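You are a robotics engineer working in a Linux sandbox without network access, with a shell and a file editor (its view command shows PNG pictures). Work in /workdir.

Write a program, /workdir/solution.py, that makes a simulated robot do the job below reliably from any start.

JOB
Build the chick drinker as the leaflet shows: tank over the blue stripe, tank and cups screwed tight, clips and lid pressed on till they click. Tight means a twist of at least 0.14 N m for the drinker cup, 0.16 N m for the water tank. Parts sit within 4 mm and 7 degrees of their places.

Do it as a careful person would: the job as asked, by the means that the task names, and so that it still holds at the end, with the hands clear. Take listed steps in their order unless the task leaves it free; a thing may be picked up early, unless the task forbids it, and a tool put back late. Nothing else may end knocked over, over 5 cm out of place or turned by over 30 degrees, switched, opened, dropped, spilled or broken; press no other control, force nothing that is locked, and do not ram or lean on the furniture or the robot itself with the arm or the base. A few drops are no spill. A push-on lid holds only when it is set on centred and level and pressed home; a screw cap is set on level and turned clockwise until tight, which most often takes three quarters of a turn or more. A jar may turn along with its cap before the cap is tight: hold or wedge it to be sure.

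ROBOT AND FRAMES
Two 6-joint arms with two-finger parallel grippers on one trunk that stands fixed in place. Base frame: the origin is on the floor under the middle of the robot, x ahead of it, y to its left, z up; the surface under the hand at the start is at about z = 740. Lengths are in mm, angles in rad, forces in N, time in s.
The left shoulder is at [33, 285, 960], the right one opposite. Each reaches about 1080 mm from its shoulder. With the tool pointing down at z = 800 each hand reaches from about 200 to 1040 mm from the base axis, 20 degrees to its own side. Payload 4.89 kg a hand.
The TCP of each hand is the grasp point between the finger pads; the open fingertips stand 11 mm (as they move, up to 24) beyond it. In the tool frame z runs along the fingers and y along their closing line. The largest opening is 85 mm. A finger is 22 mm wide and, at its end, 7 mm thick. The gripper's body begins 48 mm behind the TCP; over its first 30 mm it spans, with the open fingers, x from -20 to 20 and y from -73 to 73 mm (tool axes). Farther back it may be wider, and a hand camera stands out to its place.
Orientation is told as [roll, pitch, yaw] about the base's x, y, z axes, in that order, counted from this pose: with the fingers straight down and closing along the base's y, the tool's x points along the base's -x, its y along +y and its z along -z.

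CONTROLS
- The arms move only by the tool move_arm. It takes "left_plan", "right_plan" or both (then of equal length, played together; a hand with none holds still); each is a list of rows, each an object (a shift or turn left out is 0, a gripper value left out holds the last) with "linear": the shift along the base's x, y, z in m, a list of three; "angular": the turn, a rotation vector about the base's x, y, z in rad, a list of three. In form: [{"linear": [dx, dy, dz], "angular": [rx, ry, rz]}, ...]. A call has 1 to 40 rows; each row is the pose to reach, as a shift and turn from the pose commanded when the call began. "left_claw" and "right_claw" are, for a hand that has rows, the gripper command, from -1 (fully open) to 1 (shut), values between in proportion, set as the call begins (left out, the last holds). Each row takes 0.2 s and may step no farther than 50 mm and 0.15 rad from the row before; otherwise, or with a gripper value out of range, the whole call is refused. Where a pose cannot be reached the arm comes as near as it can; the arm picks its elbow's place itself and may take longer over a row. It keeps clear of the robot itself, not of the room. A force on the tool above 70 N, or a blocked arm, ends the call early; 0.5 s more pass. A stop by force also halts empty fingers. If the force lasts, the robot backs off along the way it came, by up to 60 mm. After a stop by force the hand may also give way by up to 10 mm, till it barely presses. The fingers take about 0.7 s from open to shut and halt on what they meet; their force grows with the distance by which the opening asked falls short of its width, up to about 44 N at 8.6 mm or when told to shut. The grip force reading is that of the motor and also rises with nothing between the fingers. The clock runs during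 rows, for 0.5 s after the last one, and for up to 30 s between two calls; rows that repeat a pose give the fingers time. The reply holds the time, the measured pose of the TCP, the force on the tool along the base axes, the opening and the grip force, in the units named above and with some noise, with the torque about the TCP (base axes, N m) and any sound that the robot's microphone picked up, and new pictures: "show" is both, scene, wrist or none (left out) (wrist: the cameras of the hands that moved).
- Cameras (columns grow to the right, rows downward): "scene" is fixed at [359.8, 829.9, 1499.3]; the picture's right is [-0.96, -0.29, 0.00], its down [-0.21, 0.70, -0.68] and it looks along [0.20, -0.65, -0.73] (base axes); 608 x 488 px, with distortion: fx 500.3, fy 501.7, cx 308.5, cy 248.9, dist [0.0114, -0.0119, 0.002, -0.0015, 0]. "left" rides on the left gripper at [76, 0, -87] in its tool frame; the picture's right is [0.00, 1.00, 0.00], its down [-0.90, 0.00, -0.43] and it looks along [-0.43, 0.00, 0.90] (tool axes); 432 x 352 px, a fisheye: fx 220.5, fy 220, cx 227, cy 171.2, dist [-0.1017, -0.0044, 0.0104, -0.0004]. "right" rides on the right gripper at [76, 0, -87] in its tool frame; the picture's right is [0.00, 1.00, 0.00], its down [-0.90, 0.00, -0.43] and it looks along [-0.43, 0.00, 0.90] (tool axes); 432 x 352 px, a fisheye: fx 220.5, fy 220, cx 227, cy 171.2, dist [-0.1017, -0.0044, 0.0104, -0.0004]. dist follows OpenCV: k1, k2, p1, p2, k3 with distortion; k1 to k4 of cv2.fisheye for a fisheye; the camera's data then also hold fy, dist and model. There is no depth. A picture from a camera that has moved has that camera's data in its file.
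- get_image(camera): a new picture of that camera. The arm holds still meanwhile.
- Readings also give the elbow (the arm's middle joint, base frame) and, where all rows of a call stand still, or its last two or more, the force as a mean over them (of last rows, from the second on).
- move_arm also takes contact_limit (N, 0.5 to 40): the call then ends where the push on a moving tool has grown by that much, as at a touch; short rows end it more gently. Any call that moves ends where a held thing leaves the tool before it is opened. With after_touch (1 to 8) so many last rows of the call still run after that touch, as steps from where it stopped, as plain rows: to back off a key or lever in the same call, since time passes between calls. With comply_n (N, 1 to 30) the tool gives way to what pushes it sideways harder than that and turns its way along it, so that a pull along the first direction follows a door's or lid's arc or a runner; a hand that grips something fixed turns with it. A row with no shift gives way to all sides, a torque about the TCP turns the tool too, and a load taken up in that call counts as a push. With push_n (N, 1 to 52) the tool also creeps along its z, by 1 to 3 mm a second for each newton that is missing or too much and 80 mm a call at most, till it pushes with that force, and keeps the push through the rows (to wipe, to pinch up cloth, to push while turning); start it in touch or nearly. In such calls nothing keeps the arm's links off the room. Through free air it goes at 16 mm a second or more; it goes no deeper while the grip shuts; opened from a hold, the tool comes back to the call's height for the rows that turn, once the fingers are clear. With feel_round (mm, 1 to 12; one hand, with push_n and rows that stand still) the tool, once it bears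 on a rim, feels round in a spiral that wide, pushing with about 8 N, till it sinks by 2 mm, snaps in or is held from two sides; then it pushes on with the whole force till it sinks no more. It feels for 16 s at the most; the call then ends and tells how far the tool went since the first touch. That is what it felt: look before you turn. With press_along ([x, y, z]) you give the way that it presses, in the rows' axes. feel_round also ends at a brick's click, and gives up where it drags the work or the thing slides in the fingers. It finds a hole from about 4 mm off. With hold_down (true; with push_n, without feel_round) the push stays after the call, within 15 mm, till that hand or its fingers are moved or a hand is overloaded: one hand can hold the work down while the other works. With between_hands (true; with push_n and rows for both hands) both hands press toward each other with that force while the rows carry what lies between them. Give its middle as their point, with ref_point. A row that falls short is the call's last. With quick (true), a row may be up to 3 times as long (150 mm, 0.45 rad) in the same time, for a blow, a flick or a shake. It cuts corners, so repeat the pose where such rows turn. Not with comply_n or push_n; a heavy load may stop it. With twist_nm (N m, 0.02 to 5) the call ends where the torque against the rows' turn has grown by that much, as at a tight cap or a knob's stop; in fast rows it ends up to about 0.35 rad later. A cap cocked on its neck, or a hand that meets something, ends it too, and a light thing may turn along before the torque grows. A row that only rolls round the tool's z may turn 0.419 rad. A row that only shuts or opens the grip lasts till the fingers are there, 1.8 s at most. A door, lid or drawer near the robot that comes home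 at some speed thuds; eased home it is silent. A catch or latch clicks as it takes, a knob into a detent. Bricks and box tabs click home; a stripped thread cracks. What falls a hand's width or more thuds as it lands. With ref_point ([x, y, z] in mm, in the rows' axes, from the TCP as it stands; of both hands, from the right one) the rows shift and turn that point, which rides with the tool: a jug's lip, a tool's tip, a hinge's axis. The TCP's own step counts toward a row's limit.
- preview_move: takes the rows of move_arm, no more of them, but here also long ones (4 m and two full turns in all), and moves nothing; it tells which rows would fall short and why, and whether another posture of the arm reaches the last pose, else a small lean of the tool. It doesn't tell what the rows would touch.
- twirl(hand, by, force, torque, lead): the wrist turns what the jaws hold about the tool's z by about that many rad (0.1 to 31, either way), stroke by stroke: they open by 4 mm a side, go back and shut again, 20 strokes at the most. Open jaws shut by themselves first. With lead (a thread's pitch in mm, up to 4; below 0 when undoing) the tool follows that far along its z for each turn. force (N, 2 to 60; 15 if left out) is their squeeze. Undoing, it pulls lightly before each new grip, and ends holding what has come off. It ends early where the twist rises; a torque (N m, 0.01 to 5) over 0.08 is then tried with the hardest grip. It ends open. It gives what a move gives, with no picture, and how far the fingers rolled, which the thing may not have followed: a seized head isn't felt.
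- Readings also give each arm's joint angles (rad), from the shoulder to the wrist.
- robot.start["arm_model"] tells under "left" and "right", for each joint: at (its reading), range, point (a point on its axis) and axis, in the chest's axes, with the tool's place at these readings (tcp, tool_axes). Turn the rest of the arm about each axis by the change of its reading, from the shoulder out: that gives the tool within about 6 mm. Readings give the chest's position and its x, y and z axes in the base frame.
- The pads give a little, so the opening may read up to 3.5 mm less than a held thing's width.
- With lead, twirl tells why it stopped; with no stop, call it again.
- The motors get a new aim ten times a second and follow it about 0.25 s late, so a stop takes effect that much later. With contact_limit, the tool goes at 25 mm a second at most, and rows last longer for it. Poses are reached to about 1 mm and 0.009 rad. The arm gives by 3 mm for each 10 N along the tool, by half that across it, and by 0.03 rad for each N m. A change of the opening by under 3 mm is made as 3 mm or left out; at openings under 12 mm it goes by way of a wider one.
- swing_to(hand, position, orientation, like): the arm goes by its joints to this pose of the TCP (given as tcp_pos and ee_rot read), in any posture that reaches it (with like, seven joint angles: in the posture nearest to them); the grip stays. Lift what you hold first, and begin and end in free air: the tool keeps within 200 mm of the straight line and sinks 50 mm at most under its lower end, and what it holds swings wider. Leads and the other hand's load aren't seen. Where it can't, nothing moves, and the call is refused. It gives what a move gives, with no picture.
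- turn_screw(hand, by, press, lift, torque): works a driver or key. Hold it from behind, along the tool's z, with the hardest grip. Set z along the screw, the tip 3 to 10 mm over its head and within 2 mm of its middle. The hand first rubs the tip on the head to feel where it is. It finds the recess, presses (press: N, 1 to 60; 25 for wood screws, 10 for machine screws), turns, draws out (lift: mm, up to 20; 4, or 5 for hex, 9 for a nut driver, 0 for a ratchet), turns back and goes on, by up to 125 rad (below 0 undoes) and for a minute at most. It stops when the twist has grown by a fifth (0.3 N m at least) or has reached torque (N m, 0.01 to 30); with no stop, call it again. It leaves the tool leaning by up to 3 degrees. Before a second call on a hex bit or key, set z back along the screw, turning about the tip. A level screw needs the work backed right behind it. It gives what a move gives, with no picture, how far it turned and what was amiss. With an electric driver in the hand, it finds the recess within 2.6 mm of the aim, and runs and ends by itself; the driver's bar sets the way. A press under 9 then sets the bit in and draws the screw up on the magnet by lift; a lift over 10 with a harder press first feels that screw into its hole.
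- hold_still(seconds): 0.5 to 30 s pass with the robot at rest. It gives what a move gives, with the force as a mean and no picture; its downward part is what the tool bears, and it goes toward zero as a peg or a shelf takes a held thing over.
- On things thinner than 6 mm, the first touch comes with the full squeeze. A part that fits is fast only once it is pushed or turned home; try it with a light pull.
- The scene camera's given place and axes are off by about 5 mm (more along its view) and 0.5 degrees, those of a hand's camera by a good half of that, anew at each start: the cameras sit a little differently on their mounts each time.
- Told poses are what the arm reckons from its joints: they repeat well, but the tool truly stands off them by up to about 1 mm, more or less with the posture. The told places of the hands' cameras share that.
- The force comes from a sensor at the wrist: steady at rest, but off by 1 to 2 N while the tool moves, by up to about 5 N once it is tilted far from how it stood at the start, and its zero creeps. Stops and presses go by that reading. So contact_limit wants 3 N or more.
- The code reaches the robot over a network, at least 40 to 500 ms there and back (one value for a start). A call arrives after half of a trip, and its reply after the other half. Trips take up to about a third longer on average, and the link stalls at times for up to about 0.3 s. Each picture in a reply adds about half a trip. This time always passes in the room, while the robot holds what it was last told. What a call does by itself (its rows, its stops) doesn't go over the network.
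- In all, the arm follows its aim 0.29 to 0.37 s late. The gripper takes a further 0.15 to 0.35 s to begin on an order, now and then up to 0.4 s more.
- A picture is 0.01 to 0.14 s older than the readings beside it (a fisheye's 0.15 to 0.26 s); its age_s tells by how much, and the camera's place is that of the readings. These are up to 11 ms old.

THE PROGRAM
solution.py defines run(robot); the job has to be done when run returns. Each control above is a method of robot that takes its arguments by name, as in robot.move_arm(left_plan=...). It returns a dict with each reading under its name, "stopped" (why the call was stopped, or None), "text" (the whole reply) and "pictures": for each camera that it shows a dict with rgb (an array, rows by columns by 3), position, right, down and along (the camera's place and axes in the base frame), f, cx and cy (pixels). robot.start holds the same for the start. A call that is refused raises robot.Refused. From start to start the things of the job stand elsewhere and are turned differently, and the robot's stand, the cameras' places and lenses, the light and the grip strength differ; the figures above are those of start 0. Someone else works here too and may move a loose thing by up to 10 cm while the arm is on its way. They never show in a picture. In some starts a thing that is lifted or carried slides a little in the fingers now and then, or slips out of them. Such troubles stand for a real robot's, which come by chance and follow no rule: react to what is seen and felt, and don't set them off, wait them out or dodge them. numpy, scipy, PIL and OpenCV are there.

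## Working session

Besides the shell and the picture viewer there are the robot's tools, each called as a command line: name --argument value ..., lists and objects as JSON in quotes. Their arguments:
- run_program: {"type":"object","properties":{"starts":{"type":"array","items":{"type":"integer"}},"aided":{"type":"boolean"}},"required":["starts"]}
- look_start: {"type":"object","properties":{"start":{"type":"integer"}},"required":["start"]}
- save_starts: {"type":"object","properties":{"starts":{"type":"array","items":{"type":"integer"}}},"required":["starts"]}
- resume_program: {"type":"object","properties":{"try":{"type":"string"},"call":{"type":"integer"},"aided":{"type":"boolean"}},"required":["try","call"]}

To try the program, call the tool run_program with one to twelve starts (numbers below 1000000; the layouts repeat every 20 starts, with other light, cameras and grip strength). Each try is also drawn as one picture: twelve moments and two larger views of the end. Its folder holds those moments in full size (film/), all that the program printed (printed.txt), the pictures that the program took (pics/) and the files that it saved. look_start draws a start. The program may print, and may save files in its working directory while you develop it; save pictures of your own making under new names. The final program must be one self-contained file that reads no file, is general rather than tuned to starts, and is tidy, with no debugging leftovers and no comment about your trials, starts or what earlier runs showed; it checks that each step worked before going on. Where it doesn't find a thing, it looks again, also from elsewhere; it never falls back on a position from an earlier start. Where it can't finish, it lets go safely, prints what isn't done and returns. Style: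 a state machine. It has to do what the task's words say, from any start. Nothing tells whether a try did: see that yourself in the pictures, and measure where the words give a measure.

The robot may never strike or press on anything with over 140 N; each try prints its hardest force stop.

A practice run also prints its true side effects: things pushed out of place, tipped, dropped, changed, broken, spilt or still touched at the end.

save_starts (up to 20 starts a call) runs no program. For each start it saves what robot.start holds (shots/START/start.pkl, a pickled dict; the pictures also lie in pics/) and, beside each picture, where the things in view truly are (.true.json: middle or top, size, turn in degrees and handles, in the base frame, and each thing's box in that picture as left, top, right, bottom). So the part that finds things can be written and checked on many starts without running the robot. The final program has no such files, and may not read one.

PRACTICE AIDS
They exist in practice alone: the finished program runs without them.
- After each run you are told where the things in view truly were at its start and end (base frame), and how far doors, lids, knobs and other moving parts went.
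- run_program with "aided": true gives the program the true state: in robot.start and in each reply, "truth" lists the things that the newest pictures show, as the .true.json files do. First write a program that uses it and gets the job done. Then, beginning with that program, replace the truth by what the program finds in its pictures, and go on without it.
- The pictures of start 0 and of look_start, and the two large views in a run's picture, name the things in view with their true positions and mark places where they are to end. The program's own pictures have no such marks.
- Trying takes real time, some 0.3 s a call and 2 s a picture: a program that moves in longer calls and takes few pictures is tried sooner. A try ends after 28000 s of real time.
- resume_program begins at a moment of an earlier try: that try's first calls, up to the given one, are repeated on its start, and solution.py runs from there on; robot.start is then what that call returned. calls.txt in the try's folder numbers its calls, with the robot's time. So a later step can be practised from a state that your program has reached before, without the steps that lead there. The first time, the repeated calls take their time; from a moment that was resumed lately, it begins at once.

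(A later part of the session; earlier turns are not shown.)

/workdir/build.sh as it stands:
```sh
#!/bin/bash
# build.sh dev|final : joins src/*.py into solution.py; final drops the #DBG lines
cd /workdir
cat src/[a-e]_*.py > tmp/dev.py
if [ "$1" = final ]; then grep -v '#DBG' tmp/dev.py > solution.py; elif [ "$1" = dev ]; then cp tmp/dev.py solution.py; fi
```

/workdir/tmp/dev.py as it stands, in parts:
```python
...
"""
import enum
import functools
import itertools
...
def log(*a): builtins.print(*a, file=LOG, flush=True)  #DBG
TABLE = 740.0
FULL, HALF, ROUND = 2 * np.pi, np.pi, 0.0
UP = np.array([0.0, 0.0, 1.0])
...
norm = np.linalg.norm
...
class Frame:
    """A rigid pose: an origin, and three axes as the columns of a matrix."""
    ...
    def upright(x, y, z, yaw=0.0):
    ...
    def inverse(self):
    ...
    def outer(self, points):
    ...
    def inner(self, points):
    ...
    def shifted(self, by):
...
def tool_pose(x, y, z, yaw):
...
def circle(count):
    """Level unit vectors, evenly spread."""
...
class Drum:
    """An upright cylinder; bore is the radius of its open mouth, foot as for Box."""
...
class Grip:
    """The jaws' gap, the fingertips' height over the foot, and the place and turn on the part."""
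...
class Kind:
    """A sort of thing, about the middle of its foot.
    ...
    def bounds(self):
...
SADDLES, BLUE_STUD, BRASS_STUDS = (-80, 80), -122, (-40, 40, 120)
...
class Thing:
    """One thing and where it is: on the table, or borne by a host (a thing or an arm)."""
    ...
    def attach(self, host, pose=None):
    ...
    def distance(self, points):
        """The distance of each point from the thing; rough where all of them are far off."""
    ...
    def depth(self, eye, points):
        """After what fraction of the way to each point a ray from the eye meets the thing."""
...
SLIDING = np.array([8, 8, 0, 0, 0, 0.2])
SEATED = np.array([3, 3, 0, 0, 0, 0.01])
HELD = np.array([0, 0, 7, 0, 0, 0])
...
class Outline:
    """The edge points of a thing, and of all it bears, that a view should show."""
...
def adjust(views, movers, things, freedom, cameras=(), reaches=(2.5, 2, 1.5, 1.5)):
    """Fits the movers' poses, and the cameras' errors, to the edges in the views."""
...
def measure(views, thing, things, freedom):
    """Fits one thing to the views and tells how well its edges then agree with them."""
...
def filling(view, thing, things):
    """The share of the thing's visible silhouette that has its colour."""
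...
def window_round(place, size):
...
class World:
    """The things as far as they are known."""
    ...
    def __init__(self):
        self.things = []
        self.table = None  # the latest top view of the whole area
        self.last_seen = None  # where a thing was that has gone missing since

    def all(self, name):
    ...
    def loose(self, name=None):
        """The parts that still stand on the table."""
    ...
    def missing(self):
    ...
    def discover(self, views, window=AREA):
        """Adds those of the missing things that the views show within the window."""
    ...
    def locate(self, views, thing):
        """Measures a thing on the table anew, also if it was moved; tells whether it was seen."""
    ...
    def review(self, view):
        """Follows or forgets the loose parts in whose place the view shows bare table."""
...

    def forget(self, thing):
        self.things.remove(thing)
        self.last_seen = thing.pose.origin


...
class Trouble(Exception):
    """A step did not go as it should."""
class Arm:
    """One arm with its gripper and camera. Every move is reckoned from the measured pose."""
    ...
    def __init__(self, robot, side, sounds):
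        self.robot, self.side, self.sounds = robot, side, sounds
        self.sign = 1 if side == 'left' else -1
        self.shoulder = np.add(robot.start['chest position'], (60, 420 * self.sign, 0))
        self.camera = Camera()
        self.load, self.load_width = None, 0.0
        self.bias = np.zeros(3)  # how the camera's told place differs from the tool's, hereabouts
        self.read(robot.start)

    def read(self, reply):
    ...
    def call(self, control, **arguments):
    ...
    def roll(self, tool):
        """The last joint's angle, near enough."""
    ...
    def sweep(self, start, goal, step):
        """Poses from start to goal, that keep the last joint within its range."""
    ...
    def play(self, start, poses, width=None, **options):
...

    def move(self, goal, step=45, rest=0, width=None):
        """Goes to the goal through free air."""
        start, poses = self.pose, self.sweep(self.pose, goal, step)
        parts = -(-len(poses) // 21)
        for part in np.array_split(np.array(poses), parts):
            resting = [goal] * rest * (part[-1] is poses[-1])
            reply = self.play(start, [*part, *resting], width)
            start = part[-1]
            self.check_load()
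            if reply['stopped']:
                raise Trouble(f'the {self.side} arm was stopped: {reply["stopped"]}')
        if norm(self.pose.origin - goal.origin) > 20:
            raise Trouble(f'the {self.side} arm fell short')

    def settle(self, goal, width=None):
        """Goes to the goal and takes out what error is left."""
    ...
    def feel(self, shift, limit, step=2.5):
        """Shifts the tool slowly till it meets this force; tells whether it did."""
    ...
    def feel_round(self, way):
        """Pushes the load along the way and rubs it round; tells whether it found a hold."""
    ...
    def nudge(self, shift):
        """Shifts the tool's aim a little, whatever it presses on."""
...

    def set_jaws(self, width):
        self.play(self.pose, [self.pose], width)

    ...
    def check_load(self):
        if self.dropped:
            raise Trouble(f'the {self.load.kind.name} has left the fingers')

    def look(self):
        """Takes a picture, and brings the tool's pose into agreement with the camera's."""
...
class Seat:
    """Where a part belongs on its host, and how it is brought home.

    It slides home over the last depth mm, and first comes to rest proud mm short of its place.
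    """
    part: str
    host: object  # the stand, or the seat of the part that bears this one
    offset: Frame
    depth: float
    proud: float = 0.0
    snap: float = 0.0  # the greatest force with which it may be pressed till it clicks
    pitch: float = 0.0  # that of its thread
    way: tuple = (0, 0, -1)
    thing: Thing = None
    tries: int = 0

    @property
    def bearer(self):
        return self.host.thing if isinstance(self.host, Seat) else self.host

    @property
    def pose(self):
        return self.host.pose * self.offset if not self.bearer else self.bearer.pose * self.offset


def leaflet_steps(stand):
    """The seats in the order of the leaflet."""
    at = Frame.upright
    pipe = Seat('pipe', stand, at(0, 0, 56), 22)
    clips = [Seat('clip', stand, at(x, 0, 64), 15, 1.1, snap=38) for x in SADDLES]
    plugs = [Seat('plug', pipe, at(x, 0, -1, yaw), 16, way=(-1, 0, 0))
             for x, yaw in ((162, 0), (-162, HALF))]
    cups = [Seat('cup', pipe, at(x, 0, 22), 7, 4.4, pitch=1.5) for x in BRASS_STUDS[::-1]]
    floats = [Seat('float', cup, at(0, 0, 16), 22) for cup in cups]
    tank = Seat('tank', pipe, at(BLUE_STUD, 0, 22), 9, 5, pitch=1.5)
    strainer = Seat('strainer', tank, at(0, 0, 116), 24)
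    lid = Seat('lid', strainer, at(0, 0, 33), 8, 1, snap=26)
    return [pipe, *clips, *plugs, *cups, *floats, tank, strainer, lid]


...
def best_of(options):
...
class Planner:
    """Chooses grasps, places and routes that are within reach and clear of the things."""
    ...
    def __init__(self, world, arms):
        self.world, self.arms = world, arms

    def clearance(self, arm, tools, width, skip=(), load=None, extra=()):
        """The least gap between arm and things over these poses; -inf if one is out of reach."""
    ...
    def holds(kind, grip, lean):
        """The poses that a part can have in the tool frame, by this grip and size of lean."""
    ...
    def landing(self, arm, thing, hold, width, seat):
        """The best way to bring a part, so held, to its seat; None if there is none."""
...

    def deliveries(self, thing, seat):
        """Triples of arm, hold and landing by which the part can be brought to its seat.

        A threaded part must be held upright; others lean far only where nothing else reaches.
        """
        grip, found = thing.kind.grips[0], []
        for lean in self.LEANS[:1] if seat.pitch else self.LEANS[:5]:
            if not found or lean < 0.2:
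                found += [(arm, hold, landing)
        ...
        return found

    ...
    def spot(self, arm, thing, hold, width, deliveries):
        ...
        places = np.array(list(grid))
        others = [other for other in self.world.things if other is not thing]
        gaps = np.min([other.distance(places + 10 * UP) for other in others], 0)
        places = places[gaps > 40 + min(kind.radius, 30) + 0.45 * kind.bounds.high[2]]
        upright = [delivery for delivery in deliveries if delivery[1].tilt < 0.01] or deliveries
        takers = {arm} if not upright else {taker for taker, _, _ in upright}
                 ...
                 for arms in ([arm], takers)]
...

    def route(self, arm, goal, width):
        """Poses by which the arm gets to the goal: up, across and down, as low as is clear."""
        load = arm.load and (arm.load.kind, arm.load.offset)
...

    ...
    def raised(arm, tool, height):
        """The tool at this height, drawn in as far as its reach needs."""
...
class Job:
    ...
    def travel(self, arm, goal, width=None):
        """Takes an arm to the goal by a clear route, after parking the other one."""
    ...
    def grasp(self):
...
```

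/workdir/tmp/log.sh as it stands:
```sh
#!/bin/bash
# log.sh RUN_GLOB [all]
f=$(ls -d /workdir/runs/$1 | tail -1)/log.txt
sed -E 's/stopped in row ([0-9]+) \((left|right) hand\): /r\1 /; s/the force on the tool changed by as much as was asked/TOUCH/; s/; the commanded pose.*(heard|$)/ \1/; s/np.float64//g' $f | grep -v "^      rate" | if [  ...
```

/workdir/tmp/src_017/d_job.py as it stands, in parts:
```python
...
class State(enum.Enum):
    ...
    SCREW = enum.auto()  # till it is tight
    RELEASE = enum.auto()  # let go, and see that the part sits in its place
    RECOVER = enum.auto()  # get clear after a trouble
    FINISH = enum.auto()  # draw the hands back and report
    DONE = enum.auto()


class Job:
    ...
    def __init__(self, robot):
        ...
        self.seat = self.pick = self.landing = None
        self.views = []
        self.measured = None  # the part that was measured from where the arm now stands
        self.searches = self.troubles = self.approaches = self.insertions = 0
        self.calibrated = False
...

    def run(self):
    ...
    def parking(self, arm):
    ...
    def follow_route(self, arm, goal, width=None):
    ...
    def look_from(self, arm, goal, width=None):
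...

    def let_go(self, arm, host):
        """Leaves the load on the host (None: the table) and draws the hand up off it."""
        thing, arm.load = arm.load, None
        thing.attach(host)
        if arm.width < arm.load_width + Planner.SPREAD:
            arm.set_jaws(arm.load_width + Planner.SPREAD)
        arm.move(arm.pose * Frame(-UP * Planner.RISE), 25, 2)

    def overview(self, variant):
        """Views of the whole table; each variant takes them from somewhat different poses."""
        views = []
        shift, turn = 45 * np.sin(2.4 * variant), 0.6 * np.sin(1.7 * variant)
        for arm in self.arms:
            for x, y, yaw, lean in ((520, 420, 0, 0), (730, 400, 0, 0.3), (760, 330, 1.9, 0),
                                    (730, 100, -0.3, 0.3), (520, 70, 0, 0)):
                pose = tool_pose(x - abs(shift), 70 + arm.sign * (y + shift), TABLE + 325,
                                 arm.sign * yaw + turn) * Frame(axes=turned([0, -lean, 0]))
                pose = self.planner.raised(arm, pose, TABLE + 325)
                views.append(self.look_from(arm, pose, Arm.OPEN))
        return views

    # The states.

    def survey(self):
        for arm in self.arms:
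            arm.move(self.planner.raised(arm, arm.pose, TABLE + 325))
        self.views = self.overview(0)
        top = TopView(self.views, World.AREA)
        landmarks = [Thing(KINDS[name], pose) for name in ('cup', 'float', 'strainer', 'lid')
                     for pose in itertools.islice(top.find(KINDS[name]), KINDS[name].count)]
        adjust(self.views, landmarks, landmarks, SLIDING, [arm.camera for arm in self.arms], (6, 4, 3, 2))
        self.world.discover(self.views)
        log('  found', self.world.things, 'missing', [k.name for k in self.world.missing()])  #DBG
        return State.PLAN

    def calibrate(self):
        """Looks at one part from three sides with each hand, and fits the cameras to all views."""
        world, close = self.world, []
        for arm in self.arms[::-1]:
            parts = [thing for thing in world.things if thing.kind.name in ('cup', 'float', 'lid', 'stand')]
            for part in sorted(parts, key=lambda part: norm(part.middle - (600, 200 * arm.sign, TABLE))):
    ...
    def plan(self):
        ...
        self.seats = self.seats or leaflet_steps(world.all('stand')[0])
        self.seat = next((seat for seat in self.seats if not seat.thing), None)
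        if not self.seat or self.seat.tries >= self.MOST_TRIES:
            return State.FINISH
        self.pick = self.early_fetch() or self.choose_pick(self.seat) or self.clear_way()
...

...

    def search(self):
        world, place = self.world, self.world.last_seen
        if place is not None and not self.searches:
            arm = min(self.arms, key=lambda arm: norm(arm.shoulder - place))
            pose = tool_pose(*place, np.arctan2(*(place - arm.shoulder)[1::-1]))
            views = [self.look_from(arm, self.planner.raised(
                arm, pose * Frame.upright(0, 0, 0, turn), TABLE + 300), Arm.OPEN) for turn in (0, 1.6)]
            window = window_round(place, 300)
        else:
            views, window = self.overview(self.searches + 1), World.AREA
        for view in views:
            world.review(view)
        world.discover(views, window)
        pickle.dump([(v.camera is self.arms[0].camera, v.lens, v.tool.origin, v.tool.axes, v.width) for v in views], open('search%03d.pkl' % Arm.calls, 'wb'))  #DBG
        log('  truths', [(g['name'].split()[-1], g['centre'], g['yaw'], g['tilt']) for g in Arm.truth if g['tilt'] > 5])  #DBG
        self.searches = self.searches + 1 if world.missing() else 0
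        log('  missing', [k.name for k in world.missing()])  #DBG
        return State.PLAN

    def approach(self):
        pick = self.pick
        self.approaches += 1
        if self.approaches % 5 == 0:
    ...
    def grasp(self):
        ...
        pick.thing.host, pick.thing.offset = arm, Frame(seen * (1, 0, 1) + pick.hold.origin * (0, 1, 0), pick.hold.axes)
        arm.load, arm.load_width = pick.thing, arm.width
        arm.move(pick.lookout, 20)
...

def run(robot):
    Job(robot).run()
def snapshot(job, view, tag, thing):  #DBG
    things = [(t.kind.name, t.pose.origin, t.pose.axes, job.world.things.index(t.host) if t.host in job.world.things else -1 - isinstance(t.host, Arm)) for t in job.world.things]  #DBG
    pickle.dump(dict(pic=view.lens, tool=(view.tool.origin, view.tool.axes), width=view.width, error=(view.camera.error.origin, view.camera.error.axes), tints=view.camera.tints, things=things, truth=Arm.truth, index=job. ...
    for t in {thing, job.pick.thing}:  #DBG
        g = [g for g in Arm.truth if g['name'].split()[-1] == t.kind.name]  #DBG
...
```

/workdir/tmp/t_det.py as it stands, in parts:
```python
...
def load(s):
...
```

```bash
cd /workdir && python3 - <<'EOF'
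import re
def sub(path, old, new):
    s = open(path).read()
    assert s.count(old) == 1, (path, old, s.count(old))
    open(path, 'w').write(s.replace(old, new))
def between(path, start, end, new):
    s = open(path).read()
    assert s.count(start) == 1, (start, s.count(start))
    i = s.index(start); j = s.index(end, i + 1)
    open(path, 'w').write(s[:i] + new + s[j:])
A, B, C, D = ['src/%s.py' % n for n in ('a_geometry', 'b_vision', 'c_arm', 'd_job')]

sub(B, """        self.last_seen = None  # where a thing was that has gone missing since
""", """        self.leads = []  # places near which a missing thing may be
""")
sub(B, """        self.last_seen = thing.pose.origin
""", """        self.leads.append(thing.pose.origin)
""")
sub(B, """    def forget(self, thing):
""", """    def confirm(self, view, thing):
        \"\"\"Whether the view shows a built-in part in its place.\"\"\"
        place = thing.pose
        score = measure([view], thing, self.things, SEATED) + filling(view, thing, self.things)
        log('  confirm %.2f' % score, 'colour %.2f' % filling(view, thing, self.things), place.inner(thing.pose.origin))  #DBG
        thing.pose = place
        return score > self.CONVINCING

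    def forget(self, thing):
""")

sub(C, """        self.load, self.load_width = None, 0.0
""", """        self.load, self.load_width = None, 0.0
        self.last_held = None  # the last place where the load was surely held
""")
sub(C, """    def move(self, goal, step=45, rest=0, width=None):
        \"\"\"Goes to the goal through free air.\"\"\"
        start, poses = self.pose, self.sweep(self.pose, goal, step)
""", """    def move(self, goal, step=45, rest=0, width=None):
        \"\"\"Goes to the goal through free air, by steps of this length; gently with a load.\"\"\"
        start = self.pose
        poses = self.sweep(start, goal, min(step, 24) if self.load else step)
""")
sub(C, """            raise Trouble(f'the {self.load.kind.name} has left the fingers')
""", """            raise Trouble(f'the {self.load.kind.name} has left the fingers')
        self.last_held = self.pose.origin
""")
sub(C, """    def set_jaws(self, width):
""", """    def twirl(self, angle, torque, pitch):
        \"\"\"Screws the load on or off; gives the angle rolled and whether it ended tight.\"\"\"
        reply = self.call('twirl', hand=self.side, by=angle, force=20, torque=torque,
                          lead=np.copysign(pitch, angle))
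        rolled = re.search(r'fingers rolled: (-?[\\d.]+)', reply['text'])
        return abs(float(rolled[1])) if rolled else 0.0, 'torque' in (reply['stopped'] or '')

    def set_jaws(self, width):
""")
sub(C, """    way: tuple = (0, 0, -1)
""", """    way: tuple = (0, 0, -1)
    poke: Grip = None  # where shut fingers can push it home again
""")
sub(C, """    clips = [Seat('clip', stand, at(x, 0, 64), 15, 1.1, snap=38) for x in SADDLES]
    plugs = [Seat('plug', pipe, at(x, 0, -1, yaw), 16, way=(-1, 0, 0))
""", """    clips = [Seat('clip', stand, at(x, 0, 64), 15, 1.1, snap=38, poke=Grip(0, 19)) for x in SADDLES]
    plugs = [Seat('plug', pipe, at(x, 0, -1, yaw), 16, way=(-1, 0, 0), poke=Grip(0, 5, along=29.5))
""")
sub(C, "at(0, 0, 33), 8, 1, snap=26)", "at(0, 0, 33), 8, 1, snap=26, poke=Grip(0, 28))")
sub(C, """    def deliveries(self, thing, seat):
""", """    def deliveries(self, thing, seat, grip=None):
""")
sub(C, "grip, found = thing.kind.grips[0], []", "grip, found = grip or thing.kind.grips[0], []")
sub(C, """    def route(self, arm, goal, width):
""", """    def escape(self, arm):
        \"\"\"The sideways shift after which the load can rise without catching on an overhang.\"\"\"
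        def merit(shift):
            path = [arm.pose.shifted(shift) * Frame(-UP * back) for back in range(4, self.RISE, 8)]
            gap = self.clearance(arm, path, arm.width, load=(arm.load.kind, arm.load.offset))
            return min(gap, 8) - norm(shift) / 10

        return max([np.zeros(3), *circle(8) * 12, *circle(8) * 24], key=merit)

    def route(self, arm, goal, width):
""")
sub(C, """        self.world, self.arms = world, arms
""", """        self.world, self.arms = world, arms
        self.blocked = []  # spots on which a part could not be set down
""")
sub(C, """        others = [other for other in self.world.things if other is not thing]
        gaps = np.min([other.distance(places + 10 * UP) for other in others], 0)
""", """        others = [other for other in self.world.things if other is not thing]
        gaps = np.min([other.distance(places + 10 * UP) for other in others]
                      + [norm(places - spot.origin, axis=1) for spot in self.blocked], 0)
""")

sub(D, """    RELEASE = enum.auto()  # let go, and see that the part sits in its place
""", """    RELEASE = enum.auto()  # let go, and see that the part sits in its place
    TEND = enum.auto()  # push a part home again that may have worked loose
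""")
sub(D, """        self.views = []
""", """        self.views = []
        self.loosened = []  # the seats to tend
""")
between(D, "    def let_go(self, arm, host):", "    def overview(", '''    def let_go(self, arm, host):
        """Leaves the load on the host (None: the table) and draws the hand up off it."""
        thing, arm.load = arm.load, None
        thing.attach(host)
        if arm.width < arm.load_width + Planner.SPREAD:
            arm.set_jaws(arm.load_width + Planner.SPREAD)
        arm.move(arm.pose * Frame(-UP * Planner.RISE), 25, 2)

    def measure_load(self, view):
        """Follows a held part that has slid down in the fingers."""
        thing = self.arm.load
        before = thing.offset
        agreement = measure([view], thing, self.world.things, HELD)
        log('  held %.2f' % agreement, before.inner(thing.offset.origin), len(Outline(view, thing, self.world.things)))  #DBG
        if agreement < 0.4 or before.inner(thing.offset.origin)[2] > -1.5:
            thing.offset = before

    def measure_seat(self, view, seat):
        """Measures the stand and the seat's bearer; tells whether the seat is where it was."""
        world, before = self.world, seat.pose.origin
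        stand, = world.all('stand')
        agreement = measure([view], stand, world.things, SLIDING * (1, 1, 1, 1, 1, 0.2))
        log('  stand %.2f' % agreement, stand.pose, seat.pose.origin - before)  #DBG
        if agreement < 0.45:
            snapshot(self, view, 'lost', stand)  #DBG
            high = self.planner.raised(self.arm, self.arm.pose, self.arm.pose.origin[2] + 110)
            if not world.locate([view, self.look_from(self.arm, high)], stand):
                raise Trouble('the stand is not where it was')
            return False
        if seat.bearer is not stand:
            adjust([view], [seat.bearer], world.things, SEATED * 0.3, reaches=(1.5, 1.5))
        snapshot(self, view, 'seat', stand)  #DBG
        return norm(seat.pose.origin - before) < 15

    def line_up(self, seat, hold):
        """Brings the tool before the seat; gives its pose with the part home, and the way there."""
        arm, place = self.arm, seat.pose * self.landing.turn
        tool, way = place * hold.inverse(), place.axes @ seat.way
        entry = tool.shifted(-way * (seat.depth + 5))
        arm.move(entry.shifted(UP * (arm.pose.origin[2] - entry.origin[2])), 25)
        arm.settle(entry)
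        return tool, way

    def back_out(self, seat, tool, way):
        """Goes back by the way that line_up and the push after it came."""
        entry = tool.shifted(-way * (seat.depth + 5))
        self.arm.move(entry, 10)
        self.arm.move(entry.shifted(UP * (self.landing.lookout.origin[2] - entry.origin[2])), 25)

    def snap_in(self, seat):
        """Presses harder and harder, up to the seat's limit; tells whether there was a click."""
        arm, heard = self.arm, len(self.sounds)
        for _ in range(14):
            arm.nudge(-UP * 1.5)
            if {'snap', 'click'} & set(self.sounds[heard:]):
                return True
            if arm.force[2] > seat.snap:
                break
        return False

    def still_sits(self, seat, view):
        """Whether the seat's part shows in its place, from here or elsewhere; if not, it is lost."""
        arm, world = self.arm, self.world
        for turn in (0, 1.3, -1.3):
            if turn:
                tool = tool_pose(*seat.pose.origin, arm.pose.yaw - np.sign(arm.roll(arm.pose)) * turn)
                view = self.look_from(arm, self.planner.raised(arm, tool, tool.origin[2] + 230))
            if world.confirm(view, seat.thing):
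                return True
        print(f'the {seat.part} is not in its place')
        world.forget(seat.thing)
        seat.thing = None
        return False

''')
sub(D, """        self.seat = next((seat for seat in self.seats if not seat.thing), None)
        if not self.seat or self.seat.tries >= self.MOST_TRIES:
""", """        if 'pop' in self.sounds:
            self.sounds.clear()
            self.loosened = [seat for seat in self.seats if seat.thing and seat.poke]
        if self.loosened:
            return State.TEND
        self.seat = next((seat for seat in self.seats if not seat.thing), None)
        if not self.seat or self.seat.tries >= self.MOST_TRIES:
""")
between(D, "    def search(self):", "    def approach(", '''    def search(self):
        world = self.world
        if world.leads:
            place, world.leads = np.mean(world.leads, 0), []
            arm = min(self.arms, key=lambda arm: norm(arm.shoulder - place))
            pose = tool_pose(*place, np.arctan2(*(place - arm.shoulder)[1::-1]))
            views = [self.look_from(arm, self.planner.raised(
                arm, pose * Frame.upright(0, 0, 0, turn), TABLE + 300), Arm.OPEN) for turn in (0, 1.6)]
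            window = window_round(place, 350)
        else:
            views, window = self.overview(self.searches + 1), World.AREA
        for view in views:
            world.review(view)
        known = list(world.things)  #DBG
        world.discover(views, window)
        pickle.dump([(v.camera is self.arms[0].camera, v.lens, v.tool.origin, v.tool.axes, v.width) for v in views], open('search%03d.pkl' % Arm.calls, 'wb'))  #DBG
        log('  new', [t for t in world.things if t not in known], 'truths', [(g['name'].split()[-1], g['centre'], g['yaw'], g['tilt']) for g in Arm.truth if g['tilt'] > 6 or g['name'].split()[-1] in [k.name for k in world.missing()] + [t.kind.name for t in world.things if t not in known]])  #DBG
        self.searches = self.searches + 1 if world.missing() else 0
        log('  missing', [k.name for k in world.missing()])  #DBG
        return State.PLAN

''')
between(D, "        arm.load, arm.load_width = pick.thing, arm.width", "def run(robot)", '''        arm.load, arm.load_width, arm.last_held = pick.thing, arm.width, arm.pose.origin
        aside = self.planner.escape(arm)
        if aside.any():
            log('  escape', aside)  #DBG
            arm.move(arm.pose.shifted(aside + 4 * UP), 8)
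        arm.move(pick.lookout.shifted(aside), 20)
        return State.SET_DOWN if pick.spot else State.ALIGN

    def set_down(self):
        arm, thing = self.arm, self.arm.load
        spot, self.pick.spot = self.pick.spot, None
        spot = spot or self.planner.spot(arm, thing, thing.offset, arm.width, [])
        if not spot:
            return State.FINISH
        view = self.look_from(arm, (spot * thing.offset.inverse()).shifted(UP * 60))
        self.measure_load(view)
        self.world.review(view)
        snapshot(self, view, 'down', thing)  #DBG
        tool = spot * thing.offset.inverse()
        arm.feel(tool.origin + UP * 10 - arm.pose.origin, 6, 5)
        if thing.pose.origin[2] < TABLE + 13:
            arm.feel(tool.origin - UP * 6 - arm.pose.origin, 4, 2)
        if thing.pose.origin[2] > TABLE + 7:
            self.planner.blocked.append(spot)
            raise Trouble(f'the {thing.kind.name} did not come to rest on the table')
        self.let_go(arm, None)
        thing.pose = Frame.upright(*thing.pose.origin[:2], TABLE, thing.pose.yaw)
        return State.PLAN

    def align(self):
        arm, thing = self.arm, self.arm.load
        self.landing = self.planner.landing(arm, thing, thing.offset, arm.width, self.seat)
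        if not self.landing or self.insertions >= 4:
            return State.SET_DOWN
        self.insertions += 1
        view = self.look_from(arm, self.landing.lookout)
        self.measure_load(view)
        return State.INSERT if self.measure_seat(view, self.seat) else State.ALIGN

    def insert(self):
        arm, seat, thing = self.arm, self.seat, self.arm.load
        tool, way = self.line_up(seat, thing.offset)

        def short():
            return (tool.origin - arm.pose.origin) @ way - seat.proud

        arm.feel(way * (short() + (4 if seat.pitch else 1.5)), 4, 2)
        log('  short %.1f' % short(), 'aside', tool.inner(arm.pose.origin))  #DBG
        found = short() < (6 if seat.pitch else 1.2)
        if not found and not seat.pitch and arm.feel_round(way):
            found = short() < 3 + seat.depth / 5
            log('  short %.1f' % short(), 'aside', tool.inner(arm.pose.origin))  #DBG
            arm.move(Frame(thing.pose.origin, (tool * thing.offset).axes) * thing.offset.inverse())
        if found:
            return State.PRESS if seat.snap else State.SCREW if seat.pitch else State.RELEASE
        self.back_out(seat, tool, way)
        return State.ALIGN

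    def press(self):
        if self.snap_in(self.seat):
            return State.RELEASE
        self.arm.move(self.arm.pose.shifted(UP * 60), 10)
        return State.ALIGN

    def screw(self):
        arm, seat = self.arm, self.seat
        needed, rolled = FULL * seat.proud / seat.pitch, 0.0
        self.loosened = [seat for seat in self.seats if seat.part == 'plug']
        for _ in range(3):
            angle, tight = arm.twirl(max(needed + 4 - rolled, 8), self.TIGHT, seat.pitch)
            rolled += angle
            if tight:
                break
        log('  rolled', rolled, tight)  #DBG
        if tight and rolled > needed - 5:
            return State.RELEASE
        for _ in range(3):
            arm.twirl(-needed - 4, 2 * self.TIGHT, seat.pitch)
            if arm.width < arm.load_width + 3:
                if not arm.feel(UP * 12, 4, 1):
                    return State.ALIGN
                break
        self.let_go(arm, seat.bearer)
        print(f'screw: the {seat.part} goes neither on nor off')
        return State.FINISH

    def release(self):
        arm, seat, thing = self.arm, self.seat, self.arm.load
        self.let_go(arm, seat.bearer)
        thing.pose, seat.thing = seat.pose * self.landing.turn, thing
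        view = arm.look()
        snapshot(self, view, 'done', thing)  #DBG
        if self.still_sits(seat, view) and seat is self.seats[-1]:
            self.loosened = [seat for seat in self.seats if seat.part == 'plug']
        self.searches = 0
        return State.PLAN

    def tend(self):
        seat = self.loosened[0]
        deliveries = self.planner.deliveries(seat.thing, seat, seat.poke) if seat.thing else []
        if not deliveries:
            self.loosened.remove(seat)
            return State.PLAN
        arm, hold, self.landing = max(deliveries, key=lambda delivery: (
            delivery[2].score - 30 * delivery[1].tilt + 10 * (delivery[0] is self.arm)))
        view = self.look_from(arm, self.landing.lookout, 0)
        if not self.measure_seat(view, seat):
            raise Trouble('the stand has moved')
        log('  tend', arm.side, 'lean %.2f' % hold.tilt, 'confirm', self.world.confirm(view, seat.thing))  #DBG
        tool, way = self.line_up(seat, hold)
        touched = arm.feel(way * (seat.depth + 9), 3.5, 1)
        if touched and seat.snap:
            self.snap_in(seat)
        short = (tool.origin - arm.pose.origin) @ way
        log('  short %.1f' % short, touched)  #DBG
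        self.back_out(seat, tool, way)
        view = arm.look()
        snapshot(self, view, 'tend', seat.thing)  #DBG
        if self.still_sits(seat, view) and not (touched and short < 3):
            raise Trouble(f'the {seat.part} was not felt in its place')
        self.loosened.remove(seat)
        return State.PLAN

    def recover(self):
        arm, self.measured = self.arm, None
        if arm.dropped:
            log('  dropped', arm.load, 'last held', arm.last_held)  #DBG
            self.world.forget(arm.load)
            self.world.leads.append(arm.last_held)
            arm.load = None
        height = min(arm.pose.origin[2] + Planner.RISE, TABLE + 400)
        arm.move(self.planner.raised(arm, arm.pose, height), 20)
        return State.SET_DOWN if arm.load else State.PLAN

    def finish(self):
        with contextlib.suppress(Trouble):
            arm = self.arm
            if arm.load:
                arm.feel(UP * (TABLE - 10 - arm.load.pose.origin[2]), 4)
                self.let_go(arm, None)
        for arm in self.arms:
            with contextlib.suppress(Trouble):
                self.follow_route(arm, self.parking(arm), Arm.OPEN)
        undone = [seat.part for seat in self.seats if not seat.thing or seat in self.loosened]
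        if undone or not self.seats:
            print(f'Not done: {", ".join(undone) or "everything"}.')
        else:
            print('The drinker is built.')
        return State.DONE


''')
sub(A, "import enum\n", "import contextlib\nimport enum\n")
sub(D, "'s%03d_%s_%s.pkl' % (Arm.calls, tag, job.pick.thing.kind.name)", "'s%03d_%s_%s.pkl' % (Arm.calls, tag, (thing if tag == 'tend' else job.pick.thing).kind.name)")
sub(D, "    for t in {thing, job.pick.thing}:  #DBG", "    for t in {thing} | ({job.pick.thing} if tag != 'tend' else set()):  #DBG")
EOF
./build.sh dev && python3 -c "import solution" && grep -n "def measure_load" src/d_job.py; rm -f log.txt
```

```text
87:    def measure_load(self, view):
```

run_program --starts '[1,2]' --aided true

```text
start 1: the program ran to its end; ended at 624 s after 321 calls; force stops 0; side effects: none; picture: runs/018_start1/film.png
truly, at the start (base frame, mm): square pipe middle [649.0, 100.0, 755.0], turned -89.0 degrees; end plug middle [535.0, 203.0, 752.0], turned 71.0 degrees; end plug middle [779.0, 428.0, 752.0], turned -23.0 degrees; cup float middle [494.0, -205.0, 761.0], turned 80.0 degrees; cup float middle [846.0, -56.0, 761.0], turned 37.0 degrees; cup float middle [588.0, -56.0, 761.0], turned 94.0 degrees; tank strainer middle [760.0, -127.0, 760.0], turned 107.0 degrees; saddle clip middle [834.0, 375.0, 749.0], turned -12.0 degrees; saddle clip middle [695.0, 508.0, 749.0], turned -103.0 degrees; drinker cup middle [520.0, 89.0, 759.0], turned -37.0 degrees; drinker cup middle [752.0, -276.0, 759.0], turned 145.0 degrees; drinker cup middle [840.0, -208.0, 759.0], turned 88.0 degrees; water tank middle [761.0, -26.0, 810.0], turned 46.0 degrees; tank lid middle [596.0, 374.0, 754.0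], turned -142.0 degrees; drinker stand middle [735.0, 180.0, 779.0], turned -90.0 degrees
truly, at the end (base frame, mm): square pipe middle [735.0, 181.0, 811.0], turned -90.0 degrees; end plug middle [735.0, 18.0, 807.0], turned -90.0 degrees; end plug middle [740.0, 457.0, 758.0], turned -93.0 degrees; cup float middle [494.0, -205.0, 761.0], turned 80.0 degrees; cup float middle [846.0, -56.0, 761.0], turned 37.0 degrees; cup float middle [588.0, -56.0, 761.0], turned 94.0 degrees; tank strainer middle [760.0, -127.0, 760.0], turned 107.0 degrees; saddle clip middle [735.0, 260.0, 814.0], turned -88.0 degrees; saddle clip middle [735.0, 100.0, 814.0], turned -90.0 degrees; drinker cup middle [520.0, 89.0, 759.0], turned -37.0 degrees; drinker cup middle [752.0, -276.0, 759.0], turned 145.0 degrees; drinker cup middle [840.0, -208.0, 759.0], turned 88.0 degrees; water tank middle [439.0, -62.0, 810.0], turned 45.0 degrees; tank lid middle [596.0, 374.0, 754.0], turned -142.0 degrees
grasp: the jaws did not shut on the plug
align: the plug has left the fingers
align: the plug has left the fingers
plan: found no way to take a plug to its place
Not done: plug, cup, cup, cup, float, float, float, tank, strainer, lid.

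start 2: the program ran to its end; ended at 1189 s after 488 calls; force stops 0; side effects: none; picture: runs/018_start2/film.png
truly, at the start (base frame, mm): square pipe middle [375.0, 31.0, 755.0], turned -122.0 degrees; end plug middle [652.0, 430.0, 752.0], turned 21.0 degrees; end plug middle [504.0, 489.0, 752.0], turned -143.0 degrees; cup float middle [813.0, 34.0, 761.0], turned 8.0 degrees; cup float middle [567.0, -7.0, 761.0], turned 86.0 degrees; cup float middle [887.0, -235.0, 761.0], turned -104.0 degrees; tank strainer middle [702.0, -338.0, 760.0], turned -5.0 degrees; saddle clip middle [830.0, 317.0, 749.0], turned 110.0 degrees; saddle clip middle [785.0, 183.0, 749.0], turned -119.0 degrees; drinker cup middle [560.0, 198.0, 759.0], turned -24.0 degrees; drinker cup middle [787.0, -88.0, 759.0], turned -24.0 degrees; drinker cup middle [684.0, -74.0, 759.0], turned 166.0 degrees; water tank middle [550.0, 77.0, 810.0], turned -90.0 degrees; tank lid middle [594.0, 538.0, 754.0], turned -165.0 degrees; drinker stand middle [685.0, 130.0, 779.0], turned -90.0 degrees
truly, at the end (base frame, mm): square pipe middle [687.0, 131.0, 811.0], turned -89.0 degrees; end plug middle [690.0, -31.0, 807.0], turned -89.0 degrees; end plug middle [684.0, 294.0, 807.0], turned 91.0 degrees; cup float middle [688.0, 91.0, 855.0], turned -5.0 degrees; cup float middle [689.0, 12.0, 855.0], turned 28.0 degrees; cup float middle [687.0, 171.0, 855.0], turned -13.0 degrees; tank strainer middle [685.0, 252.0, 954.0], turned 41.0 degrees; saddle clip middle [688.0, 52.0, 814.0], turned 90.0 degrees; saddle clip middle [686.0, 212.0, 814.0], turned -89.0 degrees; drinker cup middle [688.0, 91.0, 837.0], turned -65.0 degrees; drinker cup middle [686.0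, 171.0, 837.0], turned 25.0 degrees; drinker cup middle [689.0, 11.0, 837.0], turned 167.0 degrees; water tank middle [685.0, 253.0, 888.0], turned -55.0 degrees; tank lid middle [685.0, 252.0, 981.0], turned -134.0 degrees
The drinker is built.
```

```bash
cd /workdir; tmp/log.sh 018_start2 | grep -E "^TEND|tend|short|escape|TROUBLE|confirm|truth plug|rolled" | cut -c1-150 | tail -75; echo; tmp/log.sh 018_start1 | grep -A4 -E "TROUBLE|new" | cut -c1-330
```

```text
  tend left lean 0.00 confirm True
  short -2.5 True
  truth plug<684.6 294.0 795.0 y1.588 t0.000> off [-0.4   1.03 -0.  ] yaw 91.0 tilt 3
  confirm 0.00 colour 0.00 [-0. -0.  0.]
  confirm 1.72 colour 0.98 [-2.33  0.35  0.  ]
  short 0.2 aside [ 0.13  0.04 -4.64]
  rolled 18.832 True
  confirm 1.67 colour 0.91 [-0.06  0.6  -0.  ]
TEND cup
  confirm 1.70 colour 0.94 [0.35 0.2  0.  ]
  tend left lean 0.00 confirm True
  short -0.9 True
  truth plug<690.5 -31.2 795.0 y-1.547 t0.000> off [ 0.49 -1.17 -0.  ] yaw -89.0 tilt 3
  confirm 1.82 colour 0.91 [-1.22  0.42  0.  ]
TEND cup
  confirm 1.74 colour 0.97 [0.57 0.08 0.  ]
  tend left lean 0.00 confirm True
  short -2.2 True
  truth plug<683.8 293.7 795.0 y1.599 t0.000> off [-0.23  0.68 -0.  ] yaw 91.0 tilt 3
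  confirm 0.00 colour 0.00 [-0.  0.  0.]
  confirm 1.81 colour 0.98 [-0.67  0.18  0.  ]
  short 0.7 aside [ 0.03  0.67 -5.1 ]
  rolled 18.71 True
  confirm 1.67 colour 0.95 [-0.1  -0.15 -0.  ]
TEND cup
  confirm 1.79 colour 0.93 [2.69 0.07 0.  ]
  tend right lean 0.00 confirm True
  short -1.3 True
  truth plug<689.6 -31.6 795.0 y-1.550 t0.000> off [-0.43 -1.58 -0.  ] yaw -89.0 tilt 3
  confirm 1.94 colour 0.97 [-0.6   0.62  0.  ]
TEND cup
  confirm 1.80 colour 0.99 [0.06 0.   0.  ]
  tend left lean 0.00 confirm True
  short -1.8 True
  truth plug<684.5 293.4 795.0 y1.586 t0.000> off [-0.5   0.42 -0.  ] yaw 91.0 tilt 3
  confirm 0.00 colour 0.00 [-0. -0.  0.]
  confirm 1.74 colour 0.98 [-0.79  0.44  0.  ]
  short -0.1 aside [-0.28  0.87  0.08]
  confirm 1.74 colour 0.99 [-0.45  0.57 -0.  ]
  short -0.3 aside [-0.26 -0.08  0.35]
  confirm 1.78 colour 1.00 [-1.11 -0.24 -0.  ]
  short -1.5 aside [0.08 0.05 1.54]
  confirm 1.54 colour 0.82 [ 0.16 -0.21 -0.  ]
  short 0.5 aside [-0.01  0.39 -5.52]
  rolled 18.658 True
  confirm 1.92 colour 1.00 [-0.1   0.74 -0.  ]
TEND tank
  confirm 1.63 colour 0.90 [0.26 0.06 0.  ]
  tend left lean 0.00 confirm True
  short -0.9 True
  truth plug<689.4 -31.1 795.0 y-1.547 t0.000> off [ 0.4  -1.08 -0.  ] yaw -89.0 tilt 3
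  confirm 1.85 colour 0.97 [-0.4  -0.38  0.  ]
TEND tank
  confirm 0.83 colour 0.15 [ 4.31 -0.05  0.  ]
  tend left lean 0.25 confirm False
  short 0.8 True
  truth plug<684.9 292.0 795.0 y1.584 t0.000> off [-0.06 -0.98 -0.  ] yaw 91.0 tilt 3
  confirm 1.15 colour 0.38 [ 1.08 -0.12  0.  ]
  short 0.4 aside [ 0.66  0.48 -0.37]
  confirm 1.79 colour 0.98 [-0.14 -0.29 -0.  ]
  short -0.6 aside [-0.15  0.03 -0.36]
  confirm 1.89 colour 0.99 [ 0.14  0.73 -0.  ]
TEND lid
  confirm 1.92 colour 0.98 [0.04 0.09 0.  ]
  tend left lean 0.00 confirm True
  short -1.8 True
  truth plug<689.1 -31.6 795.0 y-1.553 t0.000> off [ 0.15 -1.61 -0.  ] yaw -89.0 tilt 3
  confirm 1.79 colour 0.96 [-1.11  0.38  0.  ]
TEND lid
  confirm 0.97 colour 0.27 [3.93 0.12 0.  ]
  tend left lean 0.25 confirm False
  short 1.1 True
  truth plug<685.4 291.6 795.0 y1.578 t0.000> off [ 1.42 -2.36 -0.  ] yaw 91.0 tilt 3
  confirm 0.94 colour 0.22 [2.56 1.42 0.  ]
  confirm 1.93 colour 0.99 [0.38 1.46 0.  ]

  new [pipe<648.6 99.8 740.0 y-1.561 t0.000>] truths [('pipe', [649.0, 100.0, 755.0], -89.0, 0)]
  missing []
PLAN None
CALIBRATE None
  cameras [(array([ 1.53,  4.54, -0.75]), array([0.27, 0.92, 0.32])), (array([0.23, 1.34, 0.04]), array([-0.23,  0.06,  0.26]))]
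--
TROUBLE the jaws did not shut on the plug
RECOVER plug
PLAN plug
  pick right plug<535.7 203.4 740.0 y1.229 t0.000> Grip(width=24, tips=5, along=10, turn=0.0) <539.1 212.8 768.3 y1.229 t0.000> score 39.5 spot None
APPROACH plug
--
TROUBLE the plug has left the fingers
RECOVER plug
  dropped plug<655.9 32.1 856.8 y-0.763 t0.005> last held [609.11  84.92 884.8 ]
PLAN plug
SEARCH plug
  new [plug<638.5 81.5 740.0 y-0.250 t0.000>] truths [('plug', [640.0, 81.0, 752.0], -16.0, 90), ('plug', [779.0, 428.0, 752.0], -23.0, 0)]
  missing []
PLAN plug
  pick left plug<638.5 81.5 740.0 y-0.250 t0.000> Grip(width=24, tips=5, along=10, turn=0.0) <648.2 79.0 768.3 y-0.250 t0.000> score 27.5 spot None
APPROACH plug
--
TROUBLE the plug has left the fingers
RECOVER plug
  dropped plug<734.6 402.1 857.1 y1.571 t0.006> last held [785.89 424.78 886.25]
PLAN plug
SEARCH plug
  new [plug<736.3 464.1 740.0 y-1.752 t0.000>] truths [('plug', [735.0, 18.0, 807.0], -90.0, 90), ('plug', [740.0, 457.0, 758.0], -93.0, 90)]
  missing []
PLAN plug
  pick left plug<736.3 464.1 740.0 y-1.752 t0.000> Grip(width=24, tips=5, along=10, turn=0.0) <734.5 454.3 768.3 y-1.752 t0.000> score 37.6 spot None
APPROACH plug
--
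  new [] truths [('plug', [735.0, 18.0, 807.0], -90.0, 90), ('plug', [740.0, 457.0, 758.0], -93.0, 90)]
  missing ['plug']
PLAN plug
SEARCH plug
  new [] truths [('plug', [735.0, 18.0, 807.0], -90.0, 90), ('plug', [740.0, 457.0, 758.0], -93.0, 90)]
  missing ['plug']
PLAN plug
SEARCH plug
  new [] truths [('plug', [735.0, 18.0, 807.0], -90.0, 90), ('plug', [740.0, 457.0, 758.0], -93.0, 90)]
  missing ['plug']
PLAN plug
SEARCH plug
  new [] truths [('plug', [735.0, 18.0, 807.0], -90.0, 90), ('plug', [740.0, 457.0, 758.0], -93.0, 90)]
  missing ['plug']
PLAN plug
FINISH plug
```

```bash
cd /workdir && python3 - <<'EOF'
def sub(path, old, new):
    s = open(path).read()
    assert s.count(old) == 1, (path, old, s.count(old))
    open(path, 'w').write(s.replace(old, new))
A, B, C, D = ['src/%s.py' % n for n in ('a_geometry', 'b_vision', 'c_arm', 'd_job')]
sub(C, """    def escape(self, arm):
""", """    def vantages(self, arm, place, rise, count=3):
        \"\"\"Poses, at least rise over a place, from which the camera sees it from several sides.\"\"\"
        heading, options = arm.heading(tool_pose(*place, 0)), []
        samples = place + 15 * circle(6)
        for roll in np.linspace(-2.6, 2.6, 11):
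            tool = tool_pose(*place, heading + roll) * Frame((55, 0, 0))
            poses = (self.raised(arm, tool, place[2] + rise + more) for more in range(0, 240, 40))
            for pose in poses:
                if self.clearance(arm, [pose], Arm.OPEN) > 30:
                    eye = pose.outer(Arm.CAMERA)
                    depths = [thing.depth(eye, samples) for thing in self.world.things]
                    merit = np.mean(np.min(depths, 0) > 0.93) - norm(eye - place) / 400
                    options.append((merit, (eye - place) / norm(eye - place), pose))
                    break

        def worth(choice):
            spread = min(norm(one[1] - other[1]) for one in choice for other in choice
                         if one is not other)
            return sum(map(first, choice)) + 2 * spread

        choice = max(itertools.combinations(options, count), key=worth, default=options)
        poses = [pose for _, _, pose in choice]
        return poses if arm.roll(arm.pose) < 0 else poses[::-1]

    def escape(self, arm):
""")
EOF
cat > tmp/exp_drop.py <<'EOF'


class Drops(Job):
    def run(self):
        import random
        rnd = random.Random(int(self.arms[0].pose.origin[0] * 10))
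        state = State.SURVEY
        nbuild = rnd.choice([1, 3, 3, 6])
        while not (self.seats and all(s.thing for s in self.seats[:nbuild]) and state is State.PLAN and not self.loosened):
            try:
                state = getattr(self, state.name.lower())()
            except Trouble as e:
                log('TROUBLE', e); state = State.RECOVER
            if state is State.FINISH: return
        world, planner = self.world, self.planner
        parts = world.loose(); rnd.shuffle(parts)
        stand = world.all('stand')[0]
        for n, part in enumerate(parts):
            try:
                if part not in world.things: continue
                for it in range(2):
                    picks = [p for arm in self.arms for hold in planner.holds(part.kind, part.kind.grips[0], 0.0) for p in planner.picks(arm, part, part.kind.grips[0], hold, 4)]
                    if not picks: break
                    self.pick = best_of(picks)
                    if it == 0: self.approach()
                if not picks or part not in world.things: continue
                self.seat.tries = 0
                self.grasp()
                arm = self.arm
                over = rnd.random() < 0.5
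                for _ in range(100):
                    if over: p = stand.pose.outer(np.array([rnd.uniform(-160, 160), rnd.uniform(-35, 35), rnd.uniform(125, 170)]))
                    else: p = np.array([rnd.uniform(450, 800), rnd.uniform(-250, 500), TABLE + rnd.uniform(70, 200)])
                    goal = arm.pose.shifted(p - part.pose.origin)
                    if planner.clearance(arm, [goal], 85, load=(part.kind, part.offset)) > 25 and (over or min(t.distance(np.array([[p[0], p[1], TABLE + 10]]))[0] for t in world.things if t is not part) > 50): break
                self.travel(arm, goal)
                a = rnd.uniform(0, FULL); d = np.array([np.cos(a), np.sin(a), 0]) * rnd.choice([0, 5, 12])
                arm.load = None; world.things.remove(part)
                arm.play(arm.pose, [arm.pose.shifted(d * k) for k in range(1, 5)], arm.width + 5)
                arm.call('hold_still', seconds=2)
                pose = tool_pose(*p, np.arctan2(*(p - arm.shoulder)[1::-1]))
                wide = [self.look_from(arm, planner.raised(arm, pose * Frame.upright(0, 0, 0, turn), TABLE + 300), Arm.OPEN) for turn in (0, 1.6)]
                g = [g for g in Arm.truth if g['name'].split()[-1] == part.kind.name and all(norm(t.middle - g['centre']) > 12 for t in world.things)]
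                if not g:
                    log('DROP', part.kind.name, 'not seen'); continue
                g = min(g, key=lambda g: norm(p - g['centre']))
                c = np.array(g['centre'])
                log('DROP', part.kind.name, 'over' if over else 'table', 'from', p, 'to', c, 'tilt', g['tilt'], 'in stand', stand.pose.inner(c))
                arm = min(self.arms, key=lambda arm: norm(arm.shoulder - c))
                close = [self.look_from(arm, v, Arm.OPEN) for v in planner.vantages(arm, c, 45 + min(70, norm(part.kind.bounds.high - part.kind.bounds.low) / 2))]
                g2 = min([g for g in Arm.truth if g['name'].split()[-1] == part.kind.name] or [g], key=lambda g: norm(c - g['centre']))
                pack = lambda views: [dict(pic=v.lens, tool=(v.tool.origin, v.tool.axes), width=v.width, error=(v.camera.error.origin, v.camera.error.axes), tints=v.camera.tints) for v in views]
                pickle.dump(dict(wide=pack(wide), close=pack(close), kind=part.kind.name, truth=g2, lead=p, things=[(t.kind.name, t.pose.origin, t.pose.axes) for t in world.things]), open('drop%02d_%s.pkl' % (n, part.kind.name), 'wb'))
                ghost = Kind('ghost', 0, ROUND, (Drum(min(60, norm(part.kind.bounds.high - part.kind.bounds.low) / 2), (-20, 25)),), ())
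                world.things.append(Thing(ghost, Frame(g2['centre'])))
            except Trouble as e:
                log('TROUBLE', e)
                for arm in self.arms:
                    if arm.load:
                        world.things.remove(arm.load); arm.load = None
                self.recover()


def run(robot):
    Drops(robot).run()
EOF
./build.sh && cat tmp/dev.py tmp/exp_drop.py > solution.py; cat shots/0/*left*.true.json 2>/dev/null | head -c 600; ls shots/0 shots/0/pics
```

```text
shots/0:
pics
start.pkl

shots/0/pics:
000_left.json
000_left.png
000_left.true.json
000_right.json
000_right.png
000_right.true.json
000_scene.json
000_scene.png
000_scene.true.json
```

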